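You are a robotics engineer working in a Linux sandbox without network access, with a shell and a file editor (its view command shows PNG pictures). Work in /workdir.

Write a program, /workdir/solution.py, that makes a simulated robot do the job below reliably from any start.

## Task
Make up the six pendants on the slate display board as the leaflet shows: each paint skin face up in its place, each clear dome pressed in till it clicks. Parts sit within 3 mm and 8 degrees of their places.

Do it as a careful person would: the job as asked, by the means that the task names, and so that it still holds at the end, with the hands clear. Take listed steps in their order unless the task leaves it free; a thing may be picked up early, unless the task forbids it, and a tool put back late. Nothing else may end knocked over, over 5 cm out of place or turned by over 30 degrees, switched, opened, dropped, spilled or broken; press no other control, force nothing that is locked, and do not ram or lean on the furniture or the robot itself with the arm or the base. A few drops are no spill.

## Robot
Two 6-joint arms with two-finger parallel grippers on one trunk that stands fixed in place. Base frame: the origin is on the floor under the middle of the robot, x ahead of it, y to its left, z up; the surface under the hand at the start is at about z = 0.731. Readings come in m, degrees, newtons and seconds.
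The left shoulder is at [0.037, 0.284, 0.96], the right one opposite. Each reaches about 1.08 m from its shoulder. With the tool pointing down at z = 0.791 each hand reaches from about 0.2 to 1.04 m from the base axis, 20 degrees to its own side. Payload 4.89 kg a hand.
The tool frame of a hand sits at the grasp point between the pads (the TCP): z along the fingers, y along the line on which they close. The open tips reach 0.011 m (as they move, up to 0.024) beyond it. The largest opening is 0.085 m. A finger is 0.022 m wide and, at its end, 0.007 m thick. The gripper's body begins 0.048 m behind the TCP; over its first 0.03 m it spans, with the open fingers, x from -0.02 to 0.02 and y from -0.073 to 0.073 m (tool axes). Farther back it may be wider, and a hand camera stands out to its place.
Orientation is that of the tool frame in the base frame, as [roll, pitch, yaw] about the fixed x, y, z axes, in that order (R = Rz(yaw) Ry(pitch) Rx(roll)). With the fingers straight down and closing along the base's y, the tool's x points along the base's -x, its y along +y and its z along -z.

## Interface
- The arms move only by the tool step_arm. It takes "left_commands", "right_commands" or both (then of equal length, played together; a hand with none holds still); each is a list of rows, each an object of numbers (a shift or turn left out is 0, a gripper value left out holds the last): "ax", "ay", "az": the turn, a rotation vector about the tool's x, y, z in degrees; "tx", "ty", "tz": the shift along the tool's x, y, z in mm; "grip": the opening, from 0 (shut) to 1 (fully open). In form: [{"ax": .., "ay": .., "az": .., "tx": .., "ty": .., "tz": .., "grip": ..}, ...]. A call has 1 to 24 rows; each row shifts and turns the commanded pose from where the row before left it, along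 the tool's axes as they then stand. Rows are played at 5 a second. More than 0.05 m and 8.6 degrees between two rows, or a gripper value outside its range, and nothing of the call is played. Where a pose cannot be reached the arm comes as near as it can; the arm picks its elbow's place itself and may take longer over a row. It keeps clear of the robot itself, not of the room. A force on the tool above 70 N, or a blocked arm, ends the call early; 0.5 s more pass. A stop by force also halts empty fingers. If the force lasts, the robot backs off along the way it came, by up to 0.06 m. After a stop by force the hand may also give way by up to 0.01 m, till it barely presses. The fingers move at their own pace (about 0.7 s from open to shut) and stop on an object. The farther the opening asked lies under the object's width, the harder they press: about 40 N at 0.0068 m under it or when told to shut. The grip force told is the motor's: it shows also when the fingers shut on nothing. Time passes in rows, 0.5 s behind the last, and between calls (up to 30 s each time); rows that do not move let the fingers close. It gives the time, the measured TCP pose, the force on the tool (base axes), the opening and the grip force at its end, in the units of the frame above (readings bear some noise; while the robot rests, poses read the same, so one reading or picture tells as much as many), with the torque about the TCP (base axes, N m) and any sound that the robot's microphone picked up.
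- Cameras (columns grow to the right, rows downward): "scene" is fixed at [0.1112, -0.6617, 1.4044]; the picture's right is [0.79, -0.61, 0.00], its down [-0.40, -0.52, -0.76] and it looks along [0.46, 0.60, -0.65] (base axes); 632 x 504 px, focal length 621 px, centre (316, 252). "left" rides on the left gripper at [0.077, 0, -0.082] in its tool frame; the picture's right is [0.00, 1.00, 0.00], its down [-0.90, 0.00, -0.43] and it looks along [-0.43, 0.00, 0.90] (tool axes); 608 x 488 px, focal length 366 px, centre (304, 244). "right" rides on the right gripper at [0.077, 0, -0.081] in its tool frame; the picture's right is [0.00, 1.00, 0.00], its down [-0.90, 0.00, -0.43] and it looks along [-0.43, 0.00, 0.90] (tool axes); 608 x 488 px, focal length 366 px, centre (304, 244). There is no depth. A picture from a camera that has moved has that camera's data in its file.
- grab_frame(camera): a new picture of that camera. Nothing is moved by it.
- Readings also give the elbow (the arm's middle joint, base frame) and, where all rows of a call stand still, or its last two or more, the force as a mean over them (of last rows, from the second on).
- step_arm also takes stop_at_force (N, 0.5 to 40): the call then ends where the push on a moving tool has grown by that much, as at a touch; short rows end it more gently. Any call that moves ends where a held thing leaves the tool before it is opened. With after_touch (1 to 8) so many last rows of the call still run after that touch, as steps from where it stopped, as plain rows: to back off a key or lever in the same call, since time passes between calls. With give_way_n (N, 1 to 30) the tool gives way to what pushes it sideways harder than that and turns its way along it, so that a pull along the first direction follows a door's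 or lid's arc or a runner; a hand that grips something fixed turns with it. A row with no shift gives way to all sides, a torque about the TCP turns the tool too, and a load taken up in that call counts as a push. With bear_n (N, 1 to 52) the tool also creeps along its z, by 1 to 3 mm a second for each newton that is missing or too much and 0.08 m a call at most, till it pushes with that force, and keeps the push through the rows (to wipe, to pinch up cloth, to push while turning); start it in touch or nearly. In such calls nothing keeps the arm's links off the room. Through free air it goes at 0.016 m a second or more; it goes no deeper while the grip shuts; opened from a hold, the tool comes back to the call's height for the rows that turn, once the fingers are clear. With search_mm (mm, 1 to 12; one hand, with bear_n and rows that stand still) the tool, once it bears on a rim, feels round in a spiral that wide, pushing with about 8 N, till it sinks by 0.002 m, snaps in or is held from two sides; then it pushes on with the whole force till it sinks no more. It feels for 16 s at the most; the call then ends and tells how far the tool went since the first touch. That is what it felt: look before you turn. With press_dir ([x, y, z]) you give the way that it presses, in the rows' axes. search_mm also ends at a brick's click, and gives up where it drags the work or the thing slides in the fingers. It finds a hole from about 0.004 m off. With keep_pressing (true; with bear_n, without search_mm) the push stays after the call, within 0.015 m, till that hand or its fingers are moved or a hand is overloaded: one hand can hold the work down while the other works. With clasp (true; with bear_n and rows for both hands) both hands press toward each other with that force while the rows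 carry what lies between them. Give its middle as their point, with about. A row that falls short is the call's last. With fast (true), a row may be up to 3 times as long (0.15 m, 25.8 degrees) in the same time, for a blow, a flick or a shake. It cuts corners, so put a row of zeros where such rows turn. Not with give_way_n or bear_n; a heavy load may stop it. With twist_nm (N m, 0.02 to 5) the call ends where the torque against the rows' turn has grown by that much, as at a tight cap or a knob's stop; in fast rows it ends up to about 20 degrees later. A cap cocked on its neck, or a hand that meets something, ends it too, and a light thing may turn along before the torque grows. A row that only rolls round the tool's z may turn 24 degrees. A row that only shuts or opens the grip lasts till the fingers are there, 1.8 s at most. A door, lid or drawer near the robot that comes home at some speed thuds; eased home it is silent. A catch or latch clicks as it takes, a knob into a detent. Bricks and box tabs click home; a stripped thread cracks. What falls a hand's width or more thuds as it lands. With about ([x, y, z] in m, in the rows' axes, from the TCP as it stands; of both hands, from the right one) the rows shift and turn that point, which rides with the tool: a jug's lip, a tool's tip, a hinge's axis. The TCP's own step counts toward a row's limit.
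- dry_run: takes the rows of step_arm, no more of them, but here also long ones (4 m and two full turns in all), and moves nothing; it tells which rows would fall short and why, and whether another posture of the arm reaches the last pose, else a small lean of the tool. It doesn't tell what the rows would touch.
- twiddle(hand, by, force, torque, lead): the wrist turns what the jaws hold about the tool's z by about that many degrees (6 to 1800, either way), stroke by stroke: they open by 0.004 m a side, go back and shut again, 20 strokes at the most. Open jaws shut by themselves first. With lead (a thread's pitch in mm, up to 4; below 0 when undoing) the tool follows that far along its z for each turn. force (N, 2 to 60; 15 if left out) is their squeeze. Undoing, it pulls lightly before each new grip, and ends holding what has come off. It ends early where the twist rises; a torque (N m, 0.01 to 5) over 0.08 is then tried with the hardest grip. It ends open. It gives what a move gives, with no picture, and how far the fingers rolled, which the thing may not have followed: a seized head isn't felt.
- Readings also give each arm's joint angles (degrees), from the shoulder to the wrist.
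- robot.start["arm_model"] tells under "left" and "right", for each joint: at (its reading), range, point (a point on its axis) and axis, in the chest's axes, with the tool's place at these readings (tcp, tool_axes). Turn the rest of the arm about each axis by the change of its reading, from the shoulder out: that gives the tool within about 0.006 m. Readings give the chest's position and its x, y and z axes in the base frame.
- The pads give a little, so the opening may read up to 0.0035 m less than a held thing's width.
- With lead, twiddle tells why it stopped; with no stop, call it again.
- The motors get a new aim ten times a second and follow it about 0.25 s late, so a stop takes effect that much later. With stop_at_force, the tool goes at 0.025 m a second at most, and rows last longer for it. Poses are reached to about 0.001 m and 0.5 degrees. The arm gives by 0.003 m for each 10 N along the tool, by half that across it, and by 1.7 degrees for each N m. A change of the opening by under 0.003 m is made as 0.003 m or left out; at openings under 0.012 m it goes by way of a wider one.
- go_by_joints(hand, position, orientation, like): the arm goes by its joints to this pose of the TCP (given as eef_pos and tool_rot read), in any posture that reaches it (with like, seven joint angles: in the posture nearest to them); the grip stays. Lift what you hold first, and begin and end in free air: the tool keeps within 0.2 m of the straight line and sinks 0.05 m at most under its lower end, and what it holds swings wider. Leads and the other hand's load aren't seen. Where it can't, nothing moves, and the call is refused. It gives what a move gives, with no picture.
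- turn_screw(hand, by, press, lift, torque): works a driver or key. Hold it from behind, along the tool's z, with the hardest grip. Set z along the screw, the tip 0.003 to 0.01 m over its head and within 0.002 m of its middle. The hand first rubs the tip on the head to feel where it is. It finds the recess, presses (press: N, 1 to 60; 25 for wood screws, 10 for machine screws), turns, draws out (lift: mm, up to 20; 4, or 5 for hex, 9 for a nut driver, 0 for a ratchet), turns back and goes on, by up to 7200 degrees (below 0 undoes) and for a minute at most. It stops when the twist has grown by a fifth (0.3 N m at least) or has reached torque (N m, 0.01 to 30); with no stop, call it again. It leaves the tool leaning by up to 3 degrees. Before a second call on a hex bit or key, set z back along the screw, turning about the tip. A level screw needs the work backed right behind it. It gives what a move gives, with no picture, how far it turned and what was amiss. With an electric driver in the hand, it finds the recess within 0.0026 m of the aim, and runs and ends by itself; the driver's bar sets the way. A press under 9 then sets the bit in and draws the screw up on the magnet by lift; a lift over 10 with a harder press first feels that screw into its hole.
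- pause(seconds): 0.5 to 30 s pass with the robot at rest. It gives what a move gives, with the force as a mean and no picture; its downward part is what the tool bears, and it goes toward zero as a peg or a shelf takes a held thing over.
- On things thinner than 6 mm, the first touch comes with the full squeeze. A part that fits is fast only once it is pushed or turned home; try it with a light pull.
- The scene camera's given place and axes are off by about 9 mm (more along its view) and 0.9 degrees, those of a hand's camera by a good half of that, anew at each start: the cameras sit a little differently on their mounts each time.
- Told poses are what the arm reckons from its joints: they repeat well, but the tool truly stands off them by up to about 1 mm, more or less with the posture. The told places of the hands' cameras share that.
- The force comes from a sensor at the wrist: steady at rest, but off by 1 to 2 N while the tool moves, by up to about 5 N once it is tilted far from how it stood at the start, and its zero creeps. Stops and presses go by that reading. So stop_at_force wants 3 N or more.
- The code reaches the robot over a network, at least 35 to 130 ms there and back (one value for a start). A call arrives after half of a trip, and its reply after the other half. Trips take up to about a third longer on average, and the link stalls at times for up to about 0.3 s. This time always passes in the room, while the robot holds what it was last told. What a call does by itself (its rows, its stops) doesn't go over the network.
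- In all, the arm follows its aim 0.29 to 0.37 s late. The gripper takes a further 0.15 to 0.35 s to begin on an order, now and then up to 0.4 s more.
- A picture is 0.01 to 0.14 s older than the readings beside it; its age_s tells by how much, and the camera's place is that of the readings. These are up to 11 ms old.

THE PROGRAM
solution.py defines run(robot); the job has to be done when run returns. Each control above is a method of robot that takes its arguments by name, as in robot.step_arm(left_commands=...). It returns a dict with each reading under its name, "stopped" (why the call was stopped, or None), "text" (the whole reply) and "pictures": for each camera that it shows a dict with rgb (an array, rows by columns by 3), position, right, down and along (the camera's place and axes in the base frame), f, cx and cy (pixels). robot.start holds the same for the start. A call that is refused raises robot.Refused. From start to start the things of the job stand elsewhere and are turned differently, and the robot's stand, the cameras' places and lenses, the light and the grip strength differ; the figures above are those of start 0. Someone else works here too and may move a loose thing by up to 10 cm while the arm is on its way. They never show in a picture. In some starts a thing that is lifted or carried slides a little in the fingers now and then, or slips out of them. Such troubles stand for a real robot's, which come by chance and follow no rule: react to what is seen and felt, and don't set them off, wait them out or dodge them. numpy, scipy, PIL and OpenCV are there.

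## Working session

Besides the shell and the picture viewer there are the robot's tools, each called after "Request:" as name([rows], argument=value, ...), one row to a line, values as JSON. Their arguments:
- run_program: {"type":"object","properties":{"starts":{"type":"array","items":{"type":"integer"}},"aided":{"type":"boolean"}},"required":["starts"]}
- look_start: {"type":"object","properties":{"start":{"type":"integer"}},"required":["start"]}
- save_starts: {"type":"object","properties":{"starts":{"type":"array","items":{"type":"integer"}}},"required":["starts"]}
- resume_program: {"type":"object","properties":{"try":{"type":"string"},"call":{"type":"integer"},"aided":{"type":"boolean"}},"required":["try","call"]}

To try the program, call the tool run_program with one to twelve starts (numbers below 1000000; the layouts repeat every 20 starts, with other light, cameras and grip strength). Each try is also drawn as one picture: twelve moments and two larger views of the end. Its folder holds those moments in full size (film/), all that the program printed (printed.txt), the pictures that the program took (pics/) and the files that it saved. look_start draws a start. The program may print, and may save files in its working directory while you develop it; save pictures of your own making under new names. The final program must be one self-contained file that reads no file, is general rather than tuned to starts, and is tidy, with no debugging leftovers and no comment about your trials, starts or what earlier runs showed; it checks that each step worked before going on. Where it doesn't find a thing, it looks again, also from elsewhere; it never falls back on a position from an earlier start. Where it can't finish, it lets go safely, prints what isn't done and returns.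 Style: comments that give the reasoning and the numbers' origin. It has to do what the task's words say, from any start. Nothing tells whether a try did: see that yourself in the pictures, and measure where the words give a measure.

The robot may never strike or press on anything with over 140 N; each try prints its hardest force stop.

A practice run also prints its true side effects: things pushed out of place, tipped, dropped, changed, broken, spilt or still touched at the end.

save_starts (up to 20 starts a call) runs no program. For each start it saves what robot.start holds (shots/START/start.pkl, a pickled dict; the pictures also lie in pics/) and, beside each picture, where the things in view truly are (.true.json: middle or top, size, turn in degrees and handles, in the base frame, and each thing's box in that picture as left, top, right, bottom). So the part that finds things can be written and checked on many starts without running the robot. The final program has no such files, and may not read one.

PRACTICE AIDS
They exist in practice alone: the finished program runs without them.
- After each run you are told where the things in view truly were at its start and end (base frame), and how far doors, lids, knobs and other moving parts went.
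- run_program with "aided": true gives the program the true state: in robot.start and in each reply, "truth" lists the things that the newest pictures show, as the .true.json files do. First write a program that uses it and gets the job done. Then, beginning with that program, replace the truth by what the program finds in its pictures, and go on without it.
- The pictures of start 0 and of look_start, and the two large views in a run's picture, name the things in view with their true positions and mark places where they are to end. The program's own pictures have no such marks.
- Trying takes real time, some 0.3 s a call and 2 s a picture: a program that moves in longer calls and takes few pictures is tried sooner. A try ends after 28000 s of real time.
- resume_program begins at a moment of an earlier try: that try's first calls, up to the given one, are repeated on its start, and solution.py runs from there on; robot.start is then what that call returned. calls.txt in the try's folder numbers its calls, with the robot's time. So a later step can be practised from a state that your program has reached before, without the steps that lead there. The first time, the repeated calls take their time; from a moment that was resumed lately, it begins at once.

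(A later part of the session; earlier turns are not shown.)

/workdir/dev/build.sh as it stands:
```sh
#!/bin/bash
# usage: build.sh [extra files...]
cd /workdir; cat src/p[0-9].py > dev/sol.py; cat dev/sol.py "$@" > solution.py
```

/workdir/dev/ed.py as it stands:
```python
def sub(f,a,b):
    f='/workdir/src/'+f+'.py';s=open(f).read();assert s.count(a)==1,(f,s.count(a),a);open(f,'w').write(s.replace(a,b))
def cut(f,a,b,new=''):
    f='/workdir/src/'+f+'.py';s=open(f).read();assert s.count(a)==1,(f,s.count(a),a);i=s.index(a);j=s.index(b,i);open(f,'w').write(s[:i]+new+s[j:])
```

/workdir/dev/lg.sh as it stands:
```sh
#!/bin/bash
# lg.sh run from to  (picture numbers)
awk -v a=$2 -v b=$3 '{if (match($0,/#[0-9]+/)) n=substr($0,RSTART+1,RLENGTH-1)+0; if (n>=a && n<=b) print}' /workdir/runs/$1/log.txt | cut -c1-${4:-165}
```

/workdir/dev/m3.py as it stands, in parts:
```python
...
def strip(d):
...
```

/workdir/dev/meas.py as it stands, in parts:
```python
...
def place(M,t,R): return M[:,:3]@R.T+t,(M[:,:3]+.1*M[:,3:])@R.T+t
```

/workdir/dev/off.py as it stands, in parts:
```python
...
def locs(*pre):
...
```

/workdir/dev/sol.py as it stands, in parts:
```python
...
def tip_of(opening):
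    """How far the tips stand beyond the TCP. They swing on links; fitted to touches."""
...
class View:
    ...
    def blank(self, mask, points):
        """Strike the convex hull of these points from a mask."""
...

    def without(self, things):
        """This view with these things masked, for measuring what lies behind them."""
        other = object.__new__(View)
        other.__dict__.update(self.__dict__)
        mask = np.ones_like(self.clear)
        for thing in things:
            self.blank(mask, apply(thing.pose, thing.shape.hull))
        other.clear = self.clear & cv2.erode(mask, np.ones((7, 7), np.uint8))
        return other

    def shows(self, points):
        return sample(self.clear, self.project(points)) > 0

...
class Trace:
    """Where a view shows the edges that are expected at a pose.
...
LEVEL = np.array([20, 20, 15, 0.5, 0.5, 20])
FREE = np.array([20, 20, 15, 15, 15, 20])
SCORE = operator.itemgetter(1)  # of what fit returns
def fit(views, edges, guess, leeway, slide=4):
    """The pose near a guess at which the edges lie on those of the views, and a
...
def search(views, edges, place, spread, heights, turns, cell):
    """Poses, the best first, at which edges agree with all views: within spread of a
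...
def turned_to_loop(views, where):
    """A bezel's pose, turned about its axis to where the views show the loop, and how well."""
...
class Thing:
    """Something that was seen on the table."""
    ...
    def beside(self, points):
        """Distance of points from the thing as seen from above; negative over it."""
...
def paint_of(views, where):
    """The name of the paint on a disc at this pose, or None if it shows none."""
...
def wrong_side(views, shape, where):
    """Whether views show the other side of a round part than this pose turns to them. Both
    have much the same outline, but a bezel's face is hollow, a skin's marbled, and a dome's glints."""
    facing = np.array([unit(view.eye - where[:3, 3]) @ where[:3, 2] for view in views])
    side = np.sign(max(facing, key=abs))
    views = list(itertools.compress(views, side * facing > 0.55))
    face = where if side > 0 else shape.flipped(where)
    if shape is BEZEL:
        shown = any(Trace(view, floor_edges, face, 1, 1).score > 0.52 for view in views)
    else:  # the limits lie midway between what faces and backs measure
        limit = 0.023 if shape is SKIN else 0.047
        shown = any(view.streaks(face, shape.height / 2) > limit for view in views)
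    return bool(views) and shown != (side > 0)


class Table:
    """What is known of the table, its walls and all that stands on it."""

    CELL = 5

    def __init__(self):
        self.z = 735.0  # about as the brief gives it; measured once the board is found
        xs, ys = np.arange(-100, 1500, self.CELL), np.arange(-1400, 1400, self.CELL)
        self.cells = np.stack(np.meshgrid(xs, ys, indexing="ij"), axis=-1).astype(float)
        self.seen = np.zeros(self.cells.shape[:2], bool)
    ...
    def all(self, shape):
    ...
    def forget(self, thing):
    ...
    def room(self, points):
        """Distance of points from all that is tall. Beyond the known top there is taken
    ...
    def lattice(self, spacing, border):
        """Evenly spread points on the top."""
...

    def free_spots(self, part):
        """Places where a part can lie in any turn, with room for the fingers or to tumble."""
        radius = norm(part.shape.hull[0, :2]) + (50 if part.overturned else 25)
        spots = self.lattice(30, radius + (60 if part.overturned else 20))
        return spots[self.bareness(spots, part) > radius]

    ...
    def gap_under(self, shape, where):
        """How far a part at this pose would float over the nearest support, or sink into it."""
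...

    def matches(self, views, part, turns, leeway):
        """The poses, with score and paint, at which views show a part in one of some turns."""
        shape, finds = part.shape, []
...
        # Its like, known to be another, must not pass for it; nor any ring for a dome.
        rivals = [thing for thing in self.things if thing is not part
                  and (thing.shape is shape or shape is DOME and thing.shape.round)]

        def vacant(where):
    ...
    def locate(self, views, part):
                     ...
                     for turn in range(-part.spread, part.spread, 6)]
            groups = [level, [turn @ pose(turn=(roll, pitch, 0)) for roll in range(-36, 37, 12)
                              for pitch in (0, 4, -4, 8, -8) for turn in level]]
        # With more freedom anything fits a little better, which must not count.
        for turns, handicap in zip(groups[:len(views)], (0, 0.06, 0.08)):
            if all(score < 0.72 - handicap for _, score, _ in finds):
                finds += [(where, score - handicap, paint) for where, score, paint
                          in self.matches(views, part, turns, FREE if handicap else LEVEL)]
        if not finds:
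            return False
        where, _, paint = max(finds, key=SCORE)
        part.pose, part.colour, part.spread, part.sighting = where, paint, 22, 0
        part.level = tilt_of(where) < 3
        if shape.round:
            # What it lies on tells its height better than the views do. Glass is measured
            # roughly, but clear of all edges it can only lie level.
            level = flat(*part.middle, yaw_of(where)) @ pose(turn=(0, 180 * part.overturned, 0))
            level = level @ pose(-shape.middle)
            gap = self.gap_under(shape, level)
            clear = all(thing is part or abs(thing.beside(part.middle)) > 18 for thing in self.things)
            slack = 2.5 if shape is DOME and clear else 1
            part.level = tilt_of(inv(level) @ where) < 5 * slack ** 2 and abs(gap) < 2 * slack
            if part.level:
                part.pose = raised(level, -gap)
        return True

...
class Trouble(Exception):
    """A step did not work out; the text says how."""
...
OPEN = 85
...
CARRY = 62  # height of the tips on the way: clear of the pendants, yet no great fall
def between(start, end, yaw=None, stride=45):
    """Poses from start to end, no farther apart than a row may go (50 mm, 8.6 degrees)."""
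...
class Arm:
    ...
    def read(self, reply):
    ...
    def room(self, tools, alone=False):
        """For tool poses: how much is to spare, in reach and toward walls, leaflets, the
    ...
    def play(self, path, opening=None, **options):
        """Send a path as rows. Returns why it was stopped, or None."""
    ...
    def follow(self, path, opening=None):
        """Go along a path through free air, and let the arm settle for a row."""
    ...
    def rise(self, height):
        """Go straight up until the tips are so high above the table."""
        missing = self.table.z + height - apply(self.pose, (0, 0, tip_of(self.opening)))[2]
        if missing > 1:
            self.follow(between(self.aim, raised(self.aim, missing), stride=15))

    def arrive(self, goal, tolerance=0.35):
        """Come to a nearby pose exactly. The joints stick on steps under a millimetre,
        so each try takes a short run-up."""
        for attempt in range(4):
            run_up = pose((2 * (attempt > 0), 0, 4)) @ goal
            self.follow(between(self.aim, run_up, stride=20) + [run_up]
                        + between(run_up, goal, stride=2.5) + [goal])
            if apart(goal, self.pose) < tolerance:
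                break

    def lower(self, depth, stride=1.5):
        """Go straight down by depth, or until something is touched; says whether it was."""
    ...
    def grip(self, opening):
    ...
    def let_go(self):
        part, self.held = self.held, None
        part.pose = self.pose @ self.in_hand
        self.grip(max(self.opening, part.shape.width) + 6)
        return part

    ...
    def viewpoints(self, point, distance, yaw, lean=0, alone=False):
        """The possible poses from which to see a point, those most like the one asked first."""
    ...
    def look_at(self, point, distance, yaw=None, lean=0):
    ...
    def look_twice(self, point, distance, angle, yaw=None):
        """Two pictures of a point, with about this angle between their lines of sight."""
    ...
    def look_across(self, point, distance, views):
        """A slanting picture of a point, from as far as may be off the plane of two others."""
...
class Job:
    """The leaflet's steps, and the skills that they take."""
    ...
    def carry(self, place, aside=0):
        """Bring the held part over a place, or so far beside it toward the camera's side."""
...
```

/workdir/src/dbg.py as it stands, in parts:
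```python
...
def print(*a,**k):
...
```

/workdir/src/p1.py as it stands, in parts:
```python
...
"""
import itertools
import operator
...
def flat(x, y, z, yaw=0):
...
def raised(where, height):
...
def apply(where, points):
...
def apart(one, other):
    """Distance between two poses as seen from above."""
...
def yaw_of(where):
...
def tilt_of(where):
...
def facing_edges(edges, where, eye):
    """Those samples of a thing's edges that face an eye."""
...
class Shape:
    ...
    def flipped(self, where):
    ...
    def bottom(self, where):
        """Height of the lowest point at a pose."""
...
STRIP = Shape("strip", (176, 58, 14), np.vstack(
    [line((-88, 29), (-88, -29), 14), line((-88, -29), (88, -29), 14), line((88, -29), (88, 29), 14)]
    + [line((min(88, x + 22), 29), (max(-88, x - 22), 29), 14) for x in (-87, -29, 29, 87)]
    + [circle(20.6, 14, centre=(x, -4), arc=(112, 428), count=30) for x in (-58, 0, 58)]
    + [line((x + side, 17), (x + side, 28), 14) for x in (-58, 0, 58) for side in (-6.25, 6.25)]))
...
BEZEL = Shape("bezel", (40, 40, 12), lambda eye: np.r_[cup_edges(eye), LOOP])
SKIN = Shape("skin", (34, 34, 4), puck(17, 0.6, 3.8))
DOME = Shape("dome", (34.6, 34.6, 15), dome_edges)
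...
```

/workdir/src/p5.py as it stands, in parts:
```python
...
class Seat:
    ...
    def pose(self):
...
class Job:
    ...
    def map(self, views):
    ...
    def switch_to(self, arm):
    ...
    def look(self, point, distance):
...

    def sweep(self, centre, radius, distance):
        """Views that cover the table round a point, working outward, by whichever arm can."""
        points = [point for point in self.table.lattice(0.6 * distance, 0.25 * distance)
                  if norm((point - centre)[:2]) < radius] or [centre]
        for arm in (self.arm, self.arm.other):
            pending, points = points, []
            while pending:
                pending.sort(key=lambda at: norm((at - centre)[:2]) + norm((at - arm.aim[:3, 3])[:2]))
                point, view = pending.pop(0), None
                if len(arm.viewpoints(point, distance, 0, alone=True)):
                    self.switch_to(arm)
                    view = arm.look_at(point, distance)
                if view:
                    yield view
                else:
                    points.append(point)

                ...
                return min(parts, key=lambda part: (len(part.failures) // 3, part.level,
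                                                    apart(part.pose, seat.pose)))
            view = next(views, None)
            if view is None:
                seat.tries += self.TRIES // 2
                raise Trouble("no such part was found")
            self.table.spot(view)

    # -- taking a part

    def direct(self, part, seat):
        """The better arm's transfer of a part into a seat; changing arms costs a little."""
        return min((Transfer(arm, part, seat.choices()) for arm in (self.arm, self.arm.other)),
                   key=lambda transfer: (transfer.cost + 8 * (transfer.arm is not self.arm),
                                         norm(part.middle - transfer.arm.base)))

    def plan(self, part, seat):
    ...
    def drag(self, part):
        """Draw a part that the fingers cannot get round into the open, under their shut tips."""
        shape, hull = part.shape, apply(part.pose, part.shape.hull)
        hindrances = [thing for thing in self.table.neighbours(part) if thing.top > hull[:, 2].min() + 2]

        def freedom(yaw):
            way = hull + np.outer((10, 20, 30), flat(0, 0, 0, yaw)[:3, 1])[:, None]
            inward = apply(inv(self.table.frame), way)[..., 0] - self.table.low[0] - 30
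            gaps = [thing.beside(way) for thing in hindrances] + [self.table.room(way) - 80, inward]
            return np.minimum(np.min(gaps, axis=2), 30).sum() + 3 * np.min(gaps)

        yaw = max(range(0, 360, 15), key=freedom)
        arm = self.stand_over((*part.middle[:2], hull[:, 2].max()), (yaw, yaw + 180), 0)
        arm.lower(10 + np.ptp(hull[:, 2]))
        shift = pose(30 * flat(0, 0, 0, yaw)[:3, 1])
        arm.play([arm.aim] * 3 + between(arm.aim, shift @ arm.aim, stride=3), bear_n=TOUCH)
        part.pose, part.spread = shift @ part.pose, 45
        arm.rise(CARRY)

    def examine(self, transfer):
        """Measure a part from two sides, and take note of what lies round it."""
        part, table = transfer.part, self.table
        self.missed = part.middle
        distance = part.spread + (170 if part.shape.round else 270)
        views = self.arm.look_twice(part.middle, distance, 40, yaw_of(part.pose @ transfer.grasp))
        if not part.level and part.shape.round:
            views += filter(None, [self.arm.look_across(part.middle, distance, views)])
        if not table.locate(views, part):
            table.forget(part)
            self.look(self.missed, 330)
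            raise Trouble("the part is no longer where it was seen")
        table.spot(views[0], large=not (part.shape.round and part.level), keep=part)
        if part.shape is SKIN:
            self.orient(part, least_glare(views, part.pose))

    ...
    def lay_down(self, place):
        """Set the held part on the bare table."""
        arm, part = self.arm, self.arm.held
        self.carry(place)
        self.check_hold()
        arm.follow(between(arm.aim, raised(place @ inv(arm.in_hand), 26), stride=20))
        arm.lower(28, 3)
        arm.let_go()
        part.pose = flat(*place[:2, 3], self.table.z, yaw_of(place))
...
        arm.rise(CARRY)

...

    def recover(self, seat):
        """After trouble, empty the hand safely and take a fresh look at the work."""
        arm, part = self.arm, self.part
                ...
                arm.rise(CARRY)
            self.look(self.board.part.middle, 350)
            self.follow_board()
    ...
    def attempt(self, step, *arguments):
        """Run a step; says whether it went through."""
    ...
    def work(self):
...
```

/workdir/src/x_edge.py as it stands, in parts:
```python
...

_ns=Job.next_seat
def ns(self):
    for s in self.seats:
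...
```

```bash
cd /workdir/dev; python - <<'E'
from ed import *
sub('p3','side * facing > 0.55','side * facing > (0.5 if shape is SKIN else 0.78)')
cut('p3','    def matches(self','        if not finds:','''    def matches(self, views, part, turns, leeway, finer=None):
        """The poses, with score and paint, at which views show a part in one of some turns.
        Where those are only a rough sieve, the finer ones are tried on what they find."""
        shape, finds, tried = part.shape, [], []
        edges, cell = cup_edges if shape is BEZEL else shape.edges, 1 if shape.round else 2.5
        # Its like, known to be another, must not pass for it; nor any ring for a dome.
        rivals = [thing for thing in self.things if thing is not part
                  and (thing.shape is shape or shape is DOME and thing.shape.round)]

        def vacant(where):
            middle = apply(where, shape.middle)
            sunken = shape.round and self.gap_under(shape, where) < -7  # deeper than any seat
            return not sunken and all(norm(thing.middle - middle) > 13 and thing.distance(middle) > 0
                                      for thing in rivals)

        def fitted(start):
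            where, score = fit(views, edges, start, leeway, 3 if finer else 7)
            if shape is DOME and leeway is LEVEL:
                # It has much the same outline either way up, but only one way at a likely height.
                score -= 0.015 * np.clip(abs(self.gap_under(shape, where)) - 1.5, 0, 4)
            return where, score

        # A strip looks much the same when shifted by a pocket, so the search must cover that.
        guesses = search(views, edges, part.middle, part.spread + (0 if shape.round else 60),
                         self.z + np.arange(-5, 48, 2.5 * cell), turns[::1 + len(turns) // 200], cell)
        for guess in filter(vacant, guesses):
            middle = apply(guess, shape.middle)
            if len(tried) == 5 or finer and any(norm(middle - other) < 14 for other in tried):
                continue
            tried.append(middle)
            if finer:
                heights = middle[2] - shape.middle[2] + np.arange(-8, 9, 2)
                starts = (search(views, edges, middle, 12, heights, finer, cell) + [guess])[:2]
                starts += [shape.flipped(start) for start in starts]
            else:
                starts = [pose(middle) @ turn @ pose(-shape.middle) for turn in turns]
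                starts.sort(key=lambda at: -sum(Trace(view, edges, at, 1, 6).score for view in views))
                starts = [guess] * (len(turns) > 4) + starts[:4]
            where, score = max(map(fitted, starts), key=SCORE)
            if shape.round and wrong_side(views, shape, where):
                other = fitted(shape.flipped(where))
                shaded = shape is DOME and tilt_of(where) < 90 and other[1] < score - 0.15
                where, score = (where, score) if shaded else other
            paint = paint_of(views, where) if shape is SKIN else None
            if shape is BEZEL and score > 0.42:
                where, loop = turned_to_loop(views, where)
                where = fit(views, BEZEL.edges, where, leeway, 0)[0]
                score *= loop > 0.5 or abs(where[2, 2]) < 0.3  # on edge, it may hide its loop
            if score > (0.5 if finer else 0.42) and vacant(where) and (paint or shape is not SKIN):
                finds.append((where, score - (paint != part.colour), paint))
        return finds

    def locate(self, views, part):
        """Measure a part in views from several sides; says whether it is there. Two views do
        for one that lies level or askew. One that stands on edge takes three."""
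        shape, finds = part.shape, []
        if shape.round:
            groups = [(tilted((0, 180), 1), LEVEL), (tilted(range(10, 51, 10), 25), FREE),
                      (tilted((65, 90, 120, 150), 16), FREE,
                       tilted((64, 77, 105, 120, 135, 150), 25) + tilted((90,), 60))]
        else:
            level = [flat(0, 0, 0, yaw_of(part.pose) + turn / 2)
                     for turn in range(-part.spread, part.spread, 6)]
            groups = [(level, LEVEL), ([turn @ pose(turn=(roll, pitch, 0)) for roll in range(-36, 37, 12)
                                        for pitch in (0, 4, -4, 8, -8) for turn in level], FREE)]
        # With more freedom anything fits a little better, which must not count.
        for group, handicap in zip(groups[:len(views)], (0, 0.06, 0.06)):
            if all(score < 0.72 - handicap for _, score, _ in finds):
                finds += [(where, score - handicap, paint)
                          for where, score, paint in self.matches(views, part, *group)]
''')
sub('p3','''class Table:
''','''def tilted(tilts, ways):
    """Turns by these tilts toward all sides; a tilt of 90 goes so many ways."""
    return [flat(0, 0, 0, way) @ pose(turn=(tilt, 0, 0)) for tilt in tilts
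            for way in np.linspace(0, 360, max(1, int(ways * np.sin(np.radians(tilt)))), False)]


class Table:
''')
sub('p3','''    def free_spots(self, part):''','''    def avoid(self, place):
        """Note that the top is not bare at a place after all."""
        self.bare = np.minimum(self.bare, norm(self.cells - place[:2], axis=2))

    def free_spots(self, part):''')
cut('p4','        missing = self.table.z + height','    def arrive','''        for _ in range(2):  # after a push, the first move partly just takes that back
            missing = self.table.z + height - apply(self.pose, (0, 0, tip_of(self.opening)))[2]
            if missing > 3:
                goal = raised(self.aim, missing)
                self.play(between(self.aim, goal, stride=15) + [goal])

''')
sub('p4','self.grip(max(self.opening, part.shape.width) + 6)','self.grip(min(OPEN, max(self.opening, part.shape.width) + 6))')
cut('p5','    def sweep(self','    # -- taking a part','''    def tour(self, centre, radius, distance):
        """Points that cover the table round a centre if seen from this distance, working
        outward. For each, an arm that can see it takes over."""
        points = [point for point in self.table.lattice(0.6 * distance, 0.25 * distance)
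                  if norm((point - centre)[:2]) < radius] or [centre]
        for arm in (self.arm, self.arm.other):
            pending, points = points, []
            while pending:
                pending.sort(key=lambda at: norm((at - centre)[:2]) + norm((at - arm.aim[:3, 3])[:2]))
                point = pending.pop(0)
                if len(arm.viewpoints(point, distance, 0, alone=True)):
                    self.switch_to(arm)
                    yield point
                else:
                    points.append(point)

    def sweep(self, centre, radius, distance):
        return filter(None, (self.arm.look_at(point, distance)
                             for point in self.tour(centre, radius, distance)))

    def hunt(self, seat):
        """Search for a part, a look at a time: round the place where one went missing, then
        everywhere, then near that place for one that has fallen on edge, then from closer up."""
        for radius, distance in ((0, 320), (260, 300), (750, 380), (250, 250), (750, 240)):
            for point in self.tour(self.missed, radius, distance):
                if radius == 250:
                    part = Thing(seat.shape, pose(point), seat.colour)
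                    part.level, part.spread = False, 80
                    self.table.things.append(part)
                    yield self.attempt(self.examine, part)
                else:
                    yield self.attempt(self.look, point, distance)

    def find(self, seat):
        """A loose part for a seat: the nearest that is known, else one searched for."""
        for _ in itertools.chain([None], self.hunt(seat)):
            parts = [part for part in self.table.all(seat.shape)
                     if not part.seated and part.colour == seat.colour]
            if parts:
                # One that has fallen comes first, as it may be in the way.
                return min(parts, key=lambda part: (len(part.failures) // 3, part.level,
                                                    apart(part.pose, seat.pose)))
        seat.tries += self.TRIES // 2
        raise Trouble("no such part was found")

''')
E
grep -n "missed" ../src/p5.py
```

```text
146:        self.missed = None  # where a part was last looked for
243:            for point in self.tour(self.missed, radius, distance):
323:        self.missed = part.middle
330:            self.look(self.missed, 330)
604:            self.missed = self.board.part.pose[:3, 3]
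```

```bash
cd /workdir/dev; python - <<'E'
from ed import *
sub('p5','''                    self.table.things.append(part)
                    yield self.attempt(self.examine, part)
''','''                    yield self.attempt(self.measure, part)
''')
cut('p5','    def examine(self, transfer):','        table.spot(views[0]','''    def measure(self, part, yaw=None):
        """Look at a part from several sides, and list it only if it is there. Returns the views."""
        distance = part.spread + (170 if part.shape.round else 270)
        views = self.arm.look_twice(part.middle, distance, 40, yaw)
        if part.shape.round and not part.level:
            views += filter(None, [self.arm.look_across(part.middle, distance, views)])
        self.table.forget(part)
        if self.table.locate(views, part):
            self.table.things.append(part)
        return views

    def examine(self, transfer):
        """Measure the part that is to be taken, and take note of what lies round it."""
        part, table = transfer.part, self.table
        self.missed = part.middle
        views = self.measure(part, yaw_of(part.pose @ transfer.grasp))
        if part not in table.things:
            self.look(self.missed, 330)
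            raise Trouble("the part is no longer where it was seen")
''')
sub('p5','''        arm.lower(10 + np.ptp(hull[:, 2]))
''','''        if not arm.lower(8 + np.ptp(hull[:, 2])):
            self.table.forget(part)
            raise Trouble("the part is not felt where it is seen")
''')
sub('p5','''        arm.follow(between(arm.aim, raised(place @ inv(arm.in_hand), 26), stride=20))
        arm.lower(28, 3)
        arm.let_go()
''','''        height = (place @ inv(arm.in_hand))[2, 3]
        arm.lower(arm.aim[2, 3] - height + 2, 3)
        if arm.pose[2, 3] > height + (3.5 if part.level and not part.overturned else 14):
            self.table.avoid(place[:3, 3])
            raise Trouble("something lies on the spot")
        arm.let_go()
''')
cut('p5','    def recover(self, seat):','            self.look(self.board.part.middle, 350)','''    def empty_hand(self):
        """Lay the held part on the nearest free spot; failing that, on whatever is below."""
        arm, part = self.arm, self.arm.held
        for _ in range(3):
            held = arm.pose @ arm.in_hand
            places = [pose(spot - (*held[:2, 3], part.shape.bottom(held))) @ held
                      for spot in self.table.free_spots(part)]
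            places = [place for place in places if arm.room([place @ inv(arm.in_hand)])[0] > 20]
            if arm.held and places:
                self.attempt(self.lay_down, min(places, key=lambda place: apart(place, arm.pose)))
                arm.rise(CARRY)
        if arm.held:
            arm.lower(CARRY + 20, 3)
            arm.let_go().level = False
            arm.rise(CARRY)

    def recover(self, seat):
        """After trouble, empty the hand safely and take a fresh look at the work."""
        arm, part = self.arm, self.part
        arm.rise(CARRY)
        if arm.held:
            self.empty_hand()
''')
E
grep -n "part.overturned else 14" -B8 -A8 ../src/p5.py
```

```text
416-
417-    def lay_down(self, place):
418-        """Set the held part on the bare table."""
419-        arm, part = self.arm, self.arm.held
420-        self.carry(place)
421-        self.check_hold()
422-        height = (place @ inv(arm.in_hand))[2, 3]
423-        arm.lower(arm.aim[2, 3] - height + 2, 3)
424:        if arm.pose[2, 3] > height + (3.5 if part.level and not part.overturned else 14):
425-            self.table.avoid(place[:3, 3])
426-            raise Trouble("something lies on the spot")
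427-        arm.let_go()
428-        part.pose = flat(*place[:2, 3], self.table.z, yaw_of(place))
429-        part.level, part.spread = tilt_of(place) < 5, 22 + min(40, int(tilt_of(place) / 2))
430-        arm.rise(CARRY)
431-
432-    def locate_holder(self, seat, views):
```

```bash
cd /workdir/dev; python - <<'E'
from ed import *
sub('p5','''        height = (place @ inv(arm.in_hand))[2, 3]
''','''        self.carry(place)
        height = (place @ inv(arm.in_hand))[2, 3]
''')
sub('p5','''height + (3.5 if part.level and not part.overturned else 14):''','''height + 11:  # more than a loop that points down can make''')
E
cd ..; dev/build.sh; cd dev; python lint.py; cat > t57.py <<'E'
from off import *
for r,i,V,tb,q,T in locs(*sys.argv[1:]):
    if r=='023207' and i>570 and i not in(592,596,624,642): continue
    t0=time.time();F=[];m0=Table.matches
    def m(*a): r=m0(*a);F.append(['%.2f t%.0f'%(s,tilt_of(w)) for w,s,_ in r]);return r
    Table.matches=m;ok=tb.locate(V,q);Table.matches=m0
    print(r,i,q.shape.name,ok,'tilt %.0f'%tilt_of(q.pose),q.level,F,'%.0fs'%(time.time()-t0),[(q.middle-t['c'],t['tilt']) for t in T if norm(t['c']-q.middle)<20 or t['tilt']>20],flush=True)
E
(python t57.py 022 023_start207 > /tmp/a.txt & python t57.py 023_start212 >/tmp/b.txt; wait); cat /tmp/a.txt /tmp/b.txt
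```

```text
undefined set() unused set()
022207 74 bezel True tilt 180 True [['0.65 t178'], ['0.69 t178'], []] 46s [(array([7.57, 6.11, 0.  ]), 180)]
022207 78 bezel True tilt 0 True [['0.82 t0']] 1s [(array([-0.25, -0.12,  0.  ]), 0)]
022207 139 dome True tilt 12 False [['0.51 t2', '0.49 t1'], ['0.58 t12']] 4s []
022207 167 dome True tilt 180 True [['0.78 t180']] 1s []
022207 173 dome True tilt 0 True [['0.52 t1', '0.51 t0'], ['0.56 t9'], []] 31s []
023207 40 bezel True tilt 88 False [[], [], ['0.57 t88']] 41s [(array([-6.8 , -3.83,  2.53]), 90)]
023207 54 bezel True tilt 89 False [[], [], ['0.57 t89']] 41s [(array([-6.85, -3.92,  2.57]), 90)]
023207 68 bezel True tilt 90 False [[], [], ['0.61 t90']] 41s [(array([ 4.41,  3.82, -2.57]), 90), (array([-31.39,  26.13,   2.43]), 90)]
023207 592 dome True tilt 0 True [['0.48 t177'], ['0.54 t15'], []] 38s []
023207 596 dome True tilt 0 True [[], ['0.58 t4'], []] 32s []
023207 624 dome False tilt 180 True [[], []] 6s []
023207 642 dome True tilt 180 True [['0.45 t179'], ['0.42 t172']] 6s []
023212 40 bezel True tilt 90 False [[], [], ['0.61 t90']] 46s [(array([-2.46,  5.12, -4.51]), 90)]
023212 43 bezel True tilt 0 True [['0.88 t0']] 1s [(array([-0.39, -0.38, -0.81]), 0)]
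023212 54 bezel True tilt 0 True [['0.85 t0']] 1s [(array([-0.17, -0.63, -0.81]), 0)]
023212 65 bezel True tilt 91 False [[], [], ['0.61 t91']] 42s [(array([ 5.06,  2.91, -4.95]), 90)]
023212 79 bezel True tilt 0 True [['0.84 t0']] 1s [(array([-0.7 ,  0.13, -0.81]), 0)]
023212 90 bezel True tilt 180 True [['0.63 t178'], ['0.67 t178'], []] 43s [(array([ 3.94,  8.68, -0.81]), 180)]
023212 94 bezel True tilt 0 True [['0.84 t0']] 1s [(array([-0.15, -0.86, -0.81]), 0)]
023212 105 bezel True tilt 89 False [[], [], ['0.54 t89', '0.53 t91']] 42s [(array([29.56, 45.51, 21.75]), 90)]
023212 109 bezel True tilt 180 True [['0.54 t180'], ['0.67 t179'], []] 29s [(array([-1.03,  9.62, -0.81]), 180)]
023212 113 bezel True tilt 0 True [['0.86 t0']] 1s [(array([-0.13, -0.64, -0.81]), 0)]
023212 139 dome True tilt 91 False [[], [], ['0.59 t91']] 39s [(array([-0.23, -1.17, -0.42]), 90)]
023212 156 dome True tilt 91 False [[], [], ['0.65 t91']] 38s []
```

```bash
cd /workdir/dev; python - <<'E'
from ed import *
cut('p2','    def without(self, things):','    def shows(self','''    def without(self, things, edges_only=False):
        """This view with things masked, for measuring what lies behind them; or with only
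        their edges masked, so that those are not taken for another's."""
        other, mask = copy.copy(self), np.ones_like(self.clear)
        for thing in things:
            pieces = [thing.shape.hull]
            if edges_only:
                pieces = [edge[:3] + np.outer((-1, 1), edge[3:6])
                          for edge in facing_edges(thing.shape.edges, thing.pose, self.eye)]
            for piece in pieces:
                self.blank(mask, apply(thing.pose, piece))
        other.clear = self.clear & cv2.erode(mask, np.ones((5, 5) if edges_only else (7, 7), np.uint8))
        return other

''')
sub('p1','import itertools','import copy\nimport itertools')
sub('p3','''
        def vacant(where):''','''        if finer:  # seen on edge, a ring is easily mimicked by straight edges
            fixed = [thing for thing in self.things if thing.seated or not thing.shape.round]
            views = [view.without(fixed, edges_only=True) for view in views]

        def vacant(where):''')
sub('p3','''            # What it lies on tells its height better than the views do. Glass is measured
            # roughly, but clear of all edges it can only lie level.
''','''            # What it lies on tells its height better than the views do. Glass is measured
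            # roughly: clear of all edges it can only lie level, and among the pockets there
            # is no telling.
''')
sub('p3','''            slack = 2.5 if shape is DOME and clear else 1
''','''            slack = 2.5 if shape is DOME and clear else 1
            slack *= shape is not DOME or all(strip.beside(part.middle) > 0 for strip in self.all(STRIP))
''')
E
cd ..; dev/build.sh; cd dev; (python t57.py 023_start207 > /tmp/a.txt & python t57.py 023_start212 >/tmp/b.txt; wait); cat /tmp/a.txt /tmp/b.txt | grep -v " 1s"
```

```text
023207 40 bezel True tilt 91 False [[], [], ['0.57 t91']] 44s [(array([-5.81, -2.13,  2.56]), 90)]
023207 54 bezel True tilt 89 False [[], [], ['0.57 t89']] 46s [(array([-6.85, -3.9 ,  2.57]), 90)]
023207 68 bezel True tilt 90 False [[], [], ['0.61 t90', '0.57 t88', '0.57 t88']] 44s [(array([ 4.41,  3.82, -2.57]), 90), (array([-31.39,  26.13,   2.43]), 90)]
023207 592 dome True tilt 15 False [['0.48 t177'], ['0.54 t15'], []] 41s []
023207 596 dome True tilt 0 True [[], ['0.58 t4'], []] 35s []
023207 624 dome False tilt 180 True [[], []] 7s []
023207 642 dome True tilt 179 False [['0.45 t179'], ['0.42 t172']] 6s []
023212 40 bezel True tilt 90 False [[], [], ['0.63 t90']] 44s [(array([-2.42,  5.2 , -4.56]), 90)]
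023212 65 bezel True tilt 91 False [[], [], ['0.61 t91']] 46s [(array([ 5.06,  2.91, -4.95]), 90)]
023212 90 bezel True tilt 180 True [['0.63 t178'], ['0.67 t178'], []] 43s [(array([ 3.94,  8.68, -0.81]), 180)]
023212 105 bezel True tilt 90 False [[], [], ['0.64 t90']] 43s [(array([ 2.08,  5.82, -2.91]), 90)]
023212 109 bezel True tilt 180 True [['0.54 t180'], ['0.67 t179'], []] 31s [(array([-1.03,  9.62, -0.81]), 180)]
023212 139 dome True tilt 91 False [[], [], ['0.60 t91']] 42s [(array([-0.27, -1.16, -0.46]), 90)]
023212 156 dome True tilt 91 False [[], [], ['0.65 t91']] 38s []
```

```bash
cd /workdir; dev/build.sh; (cd dev; python lint.py); mkdir -p bak/src_024; cp src/*.py bak/src_024/; python - <<'E'
s=open('/workdir/src/x_edge.py').read()
if '_ns=Job.next_seat' in s: s=s[:s.index('\n_ns=Job.next_seat')]+'\n'
open('/workdir/src/x_edge.py','w').write(s)
E
tail -3 src/x_edge.py; grep -n "edges_only" src/p*.py; dev/build.sh src/dbg.py src/x_edge.py
```

```text
undefined set() unused set()
Job.fill=fill
PROB={STRIP:0,BEZEL:1,SKIN:0,DOME:.5};ANG={BEZEL:(90,),SKIN:(180,),DOME:(90,)}

src/p2.py:67:    def without(self, things, edges_only=False):
src/p2.py:73:            if edges_only:
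src/p2.py:78:        other.clear = self.clear & cv2.erode(mask, np.ones((5, 5) if edges_only else (7, 7), np.uint8))
src/p3.py:243:            views = [view.without(fixed, edges_only=True) for view in views]
```

Request:
run_program(starts=[207], aided=true)

```text
start 207: the program ran to its end; ended at 2649 s after 1192 calls; force stops 0; side effects: none; picture: runs/024_start207/film.png
truly, at the start (base frame, m): slate display board middle [0.654, 0.168, 0.751], turned -81.0 degrees; display strip middle [0.46, 0.184, 0.749], turned 91.0 degrees; display strip middle [0.515, 0.558, 0.749], turned -83.0 degrees; pendant bezel middle [0.714, 0.363, 0.748], turned -35.0 degrees; red paint skin disc middle [0.748, -0.005, 0.763], turned -92.0 degrees; pendant bezel middle [0.764, 0.505, 0.748], turned 174.0 degrees; yellow paint skin disc middle [0.744, -0.129, 0.763], turned -92.0 degrees; pendant bezel middle [0.613, 0.37, 0.748], turned -139.0 degrees; green paint skin disc middle [0.686, -0.003, 0.763], turned -92.0 degrees; pendant bezel middle [0.391, 0.341, 0.748], turned 36.0 degrees; blue paint skin disc middle [0.682, -0.127, 0.763], turned -92.0 degrees; pendant bezel middle [0.457, 0.425, 0.748], turned 135.0 degrees; purple paint skin disc middle [0.684, -0.065, 0.763], turned -92.0 degrees; pendant bezel middle [0.534, 0.355, 0.748], turned -91.0 degrees; pink paint skin disc middle [0.746, -0.067, 0.763], turned -92.0 degrees; clear dome middle [0.916, -0.134, 0.749], turned 159.0 degrees
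truly, at the end (base frame, m): slate display board middle [0.654, 0.168, 0.751], turned -81.0 degrees; display strip middle [0.694, 0.174, 0.762], turned -81.0 degrees; display strip middle [0.615, 0.161, 0.762], turned -81.0 degrees; pendant bezel middle [0.617, 0.162, 0.771], turned -81.0 degrees; red paint skin disc middle [0.682, 0.23, 0.77], turned -84.0 degrees; pendant bezel middle [0.626, 0.104, 0.771], turned -80.0 degrees; yellow paint skin disc middle [0.691, 0.172, 0.77], turned -79.0 degrees; pendant bezel middle [0.686, 0.231, 0.771], turned -81.0 degrees; green paint skin disc middle [0.7, 0.116, 0.77], turned -83.0 degrees; pendant bezel middle [0.705, 0.116, 0.771], turned -81.0 degrees; blue paint skin disc middle [0.602, 0.218, 0.77], turned -81.0 degrees; pendant bezel middle [0.607, 0.218, 0.771], turned -81.0 degrees; purple paint skin disc middle [0.612, 0.161, 0.77], turned -77.0 degrees; pendant bezel middle [0.696, 0.173, 0.771], turned -81.0 degrees; pink paint skin disc middle [0.621, 0.103, 0.77], turned -77.0 degrees; clear dome middle [0.612, 0.161, 0.78], turned -24.0 degrees
All six pendants are made up.
```

```bash
cd /workdir; cat > dev/ev.sh <<'E'
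#!/bin/bash
for d in /workdir/runs/$1*; do echo == $(basename $d); awk '/LOC/{l=1;if($NF=="False")print;next} /examine/&&l{print} {l=0} /INJECT|PRINT|LAID|DRAG|END|GATHER|Traceback|Error/{print}' $d/log.txt | cut -c1-${2:-120} | head -${3:-70}; done
E
chmod +x dev/ev.sh; dev/ev.sh 024
```

```text
== 024_start207
 266.4 INJECT bezel 90 [482.32 229.4  742.1 ] h 0
 294.7 PRINT #40 Trouble: something lies on the spot
 305.5 PRINT #41 Trouble: something lies on the spot
 316.2 PRINT #42 Trouble: something lies on the spot
 327.8 PRINT #43 Trouble: something lies on the spot
 356.6 LOC3 bezel 46 47 555 418 -56 None 22 False
 384.6 PRINT #50 Trouble: the part is no longer where it was seen
 427.6 INJECT bezel 90 [691.16 300.82 742.1 ] h 0
 454.7 PRINT #60 Trouble: something lies on the spot
 465.2 PRINT #61 Trouble: something lies on the spot
 476.0 PRINT #62 Trouble: something lies on the spot
 486.9 PRINT #63 Trouble: something lies on the spot
 509.5 examine #66 (709.2 386.1 761.2 y53.6 t88.7) level False TRUE d(-5.4 0.2) foot738 y-30 t90
 566.6 lay_down LAID (532.1 351.4 742.6 y-46.7 t1.3)
 611.2 lay_down LAID (652.6 628.4 760.0 y180.0 t65.0)
 621.6 examine #73 (653.7 624.1 742.1 y-179.9 t0.0) level True TRUE d(-0.3 0.3) foot742 y-180 t0
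 670.5 INJECT bezel 90 [739.84 362.77 742.1 ] h 0
 699.9 PRINT #82 Trouble: something lies on the spot
 709.7 PRINT #83 Trouble: something lies on the spot
 719.6 PRINT #84 Trouble: something lies on the spot
 729.4 PRINT #85 Trouble: something lies on the spot
 751.1 LOC3 bezel 86 87 668 445 94 None 22 False
 775.5 PRINT #90 Trouble: the part is no longer where it was seen
 820.9 INJECT bezel 90 [571.69 332.11 742.1 ] h 0
 846.5 PRINT #100 Trouble: something lies on the spot
 875.5 examine #105 (560.3 323.4 761.4 y40.6 t90.9) level False TRUE d(-10.8 -3.0) foot734 y120 t90
 934.9 lay_down LAID (641.2 378.5 742.4 y-55.2 t0.9)
 981.5 INJECT bezel 90 [515.78 270.7  742.1 ] h 0
1009.4 PRINT #117 Trouble: something lies on the spot
1033.1 LOC3 bezel 118 119 516 280 178 None 22 False
1063.4 PRINT #122 Trouble: the part is no longer where it was seen
1085.4 PRINT #124 Trouble: the arm fell short of its goal
1091.9 examine #125 (520.2 244.3 752.8 y-3.5 t171.8) level False TRUE d(-0.2 -10.5) foot742 y175 t180
1136.9 drag DRAGGED (491.2 236.5 752.8 y-3.5 t171.8)
1146.2 examine #128 (492.5 237.9 754.1 y-6.5 t180.0) level True 
1205.8 lay_down LAID (453.2 393.6 760.2 y96.2 t65.0)
1215.5 examine #132 (450.5 389.8 742.1 y126.6 t0.0) level True TRUE d(-0.4 0.0) foot742 y126 t0
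1258.3 INJECT bezel 90 [508.93 256.35 742.1 ] h 0
1286.4 PRINT #141 Trouble: something lies on the spot
1417.1 gather GATHERED
1628.1 examine #195 (542.0 53.3 746.2 y-134.9 t11.6) level False 
1643.9 examine #198 (541.7 53.1 746.4 y-135.3 t11.7) level False 
1696.3 lay_down LAID (518.3 317.0 742.1 y-120.0 t0.0)
1752.2 INJECT dome 90 [614.87 335.53 742.1 ] h 0
1785.6 lay_down LAID (619.7 327.2 743.6 y-57.1 t5.0)
1795.2 examine #212 (624.2 320.0 758.3 y-150.1 t89.6) level False 
1857.4 lay_down LAID (433.7 427.4 742.2 y-150.0 t0.4)
1921.6 INJECT dome 90 [478.68 138.53 742.1 ] h 0
1964.6 lay_down LAID (488.3 138.5 743.6 y-168.4 t5.0)
1974.7 examine #224 (497.3 140.8 759.6 y-90.2 t90.0) level False TRUE d(7.3 -0.2) foot741 y-90 t90
2035.9 lay_down LAID (627.0 382.6 743.6 y180.0 t5.0)
2052.0 examine #228 (627.0 382.4 742.1 y90.1 t0.0) level True TRUE d(0.0 -0.6) foot742 y-94 t0
2125.2 INJECT dome 90 [482.54 224.83 742.1 ] h 0
2166.1 lay_down LAID (492.5 219.1 742.1 y30.5 t0.0)
2175.2 examine #237 (498.4 213.5 758.2 y-116.7 t88.5) level False 
2234.9 lay_down LAID (444.1 393.0 742.6 y-149.9 t1.5)
2292.6 INJECT dome 90 [511.68 -37.7  748.1 ] h 6
2330.6 lay_down LAID (514.2 -33.4 748.1 y149.9 t0.0)
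2340.0 examine #249 (519.3 -27.9 765.5 y150.0 t90.3) level False TRUE d(3.3 6.1) foot741 y-30 t90
2403.4 lay_down LAID (446.7 377.0 742.2 y-0.0 t0.3)
2464.3 INJECT dome 90 [466.79 155.22 742.1 ] h 0
2498.9 lay_down LAID (464.3 159.6 742.1 y-79.7 t0.0)
2507.8 examine #261 (458.8 164.5 758.4 y26.3 t89.7) level False 
2572.8 lay_down LAID (452.5 398.5 742.2 y150.0 t0.3)
2649.2 PRINT #270 All six pendants are made up.
2649.2 END real 2484 cpu 722 pics 270
```

```bash
cd /workdir/dev; ./lg.sh 024_start207 118 126 170; python vc.py a 4 140 1.2 024207:46,86,118,120,121,122,123,124
```

```text
1021.7 find === bezel of the purple pendant try 2 #118 (515.9 280.1 765.6 y177.7 t0.4)
1033.1 LOC3 bezel 118 119 516 280 178 None 22 False
1063.4 PRINT #122 Trouble: the part is no longer where it was seen
1063.4 find === bezel of the purple pendant try 3 #122 (519.1 244.8 740.3 y-6.0 t0.1)
1071.3 examine #123 (520.2 245.2 754.1 y-3.2 t180.0) level True TRUE d(-0.3 -9.6) foot742 y175 t180
1071.3 pick left cost 104.5 open 54 tool (511.8 232.5 766.1 y-123.2 t115.0) -> (449.7 397.9 768.9 y-90.0 t130.0)
1085.4 picked #123  []
1085.4 PRINT #124 Trouble: the arm fell short of its goal
1087.4 find === bezel of the purple pendant try 4 #124 (520.2 245.2 754.1 y-3.2 t180.0)
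1091.9 LOC2 bezel 124 125 520 245 -3 None 22 True
1091.9 examine #125 (520.2 244.3 752.8 y-3.5 t171.8) level False TRUE d(-0.2 -10.5) foot742 y175 t180
1131.9 lower touch True tips 11.5
1136.9 drag DRAGGED (491.2 236.5 752.8 y-3.5 t171.8)
1136.9 find === bezel of the purple pendant try 5 #126 (491.2 236.5 752.8 y-3.5 t171.8)
1146.2 LOC3 bezel 126 127 490 237 -4 None 45 True
```

View /workdir/pics/a.png

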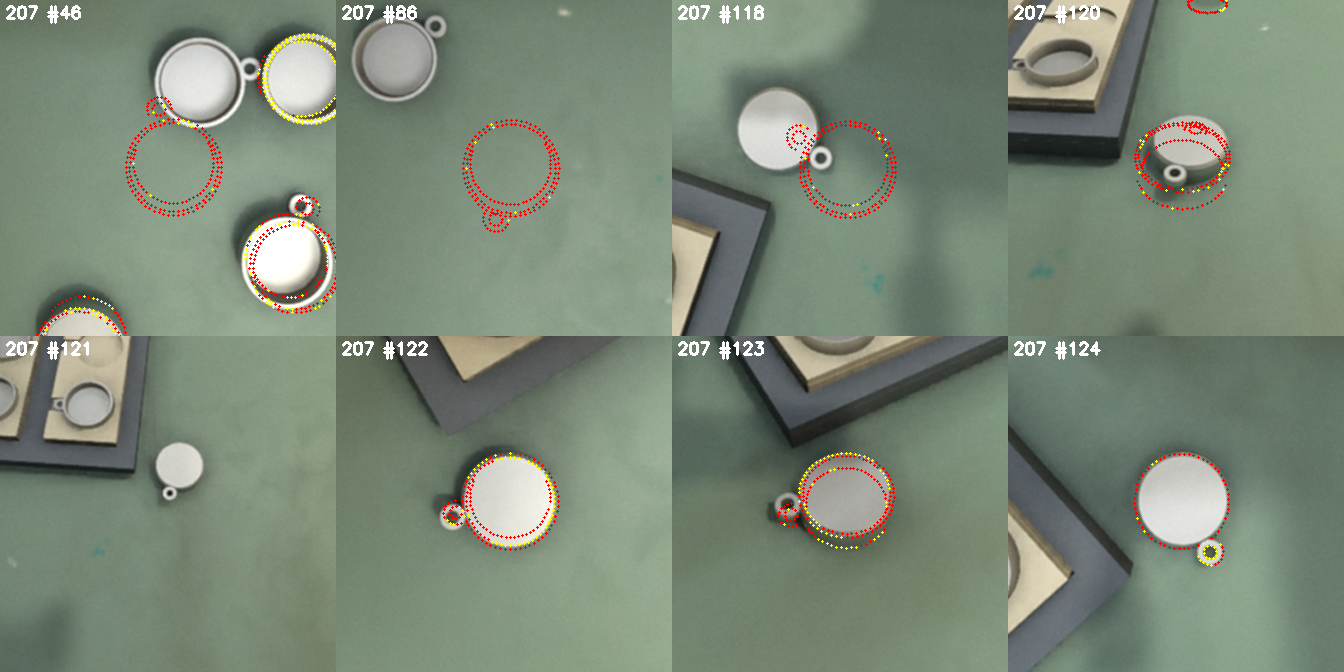

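```bash
cd /workdir/dev; python - <<'E'
from ed import *
sub('p5','''            arm.let_go().level = False
''','''            arm.let_go()
            part.level, part.spread = False, 45
''')
E
cd ..; dev/build.sh; (cd dev; python lint.py); dev/build.sh src/dbg.py; mkdir -p bak/src_025; cp src/*.py bak/src_025/; rm -f runs/00[2-9]*/shots.pkl
```

```text
undefined set() unused set()
```

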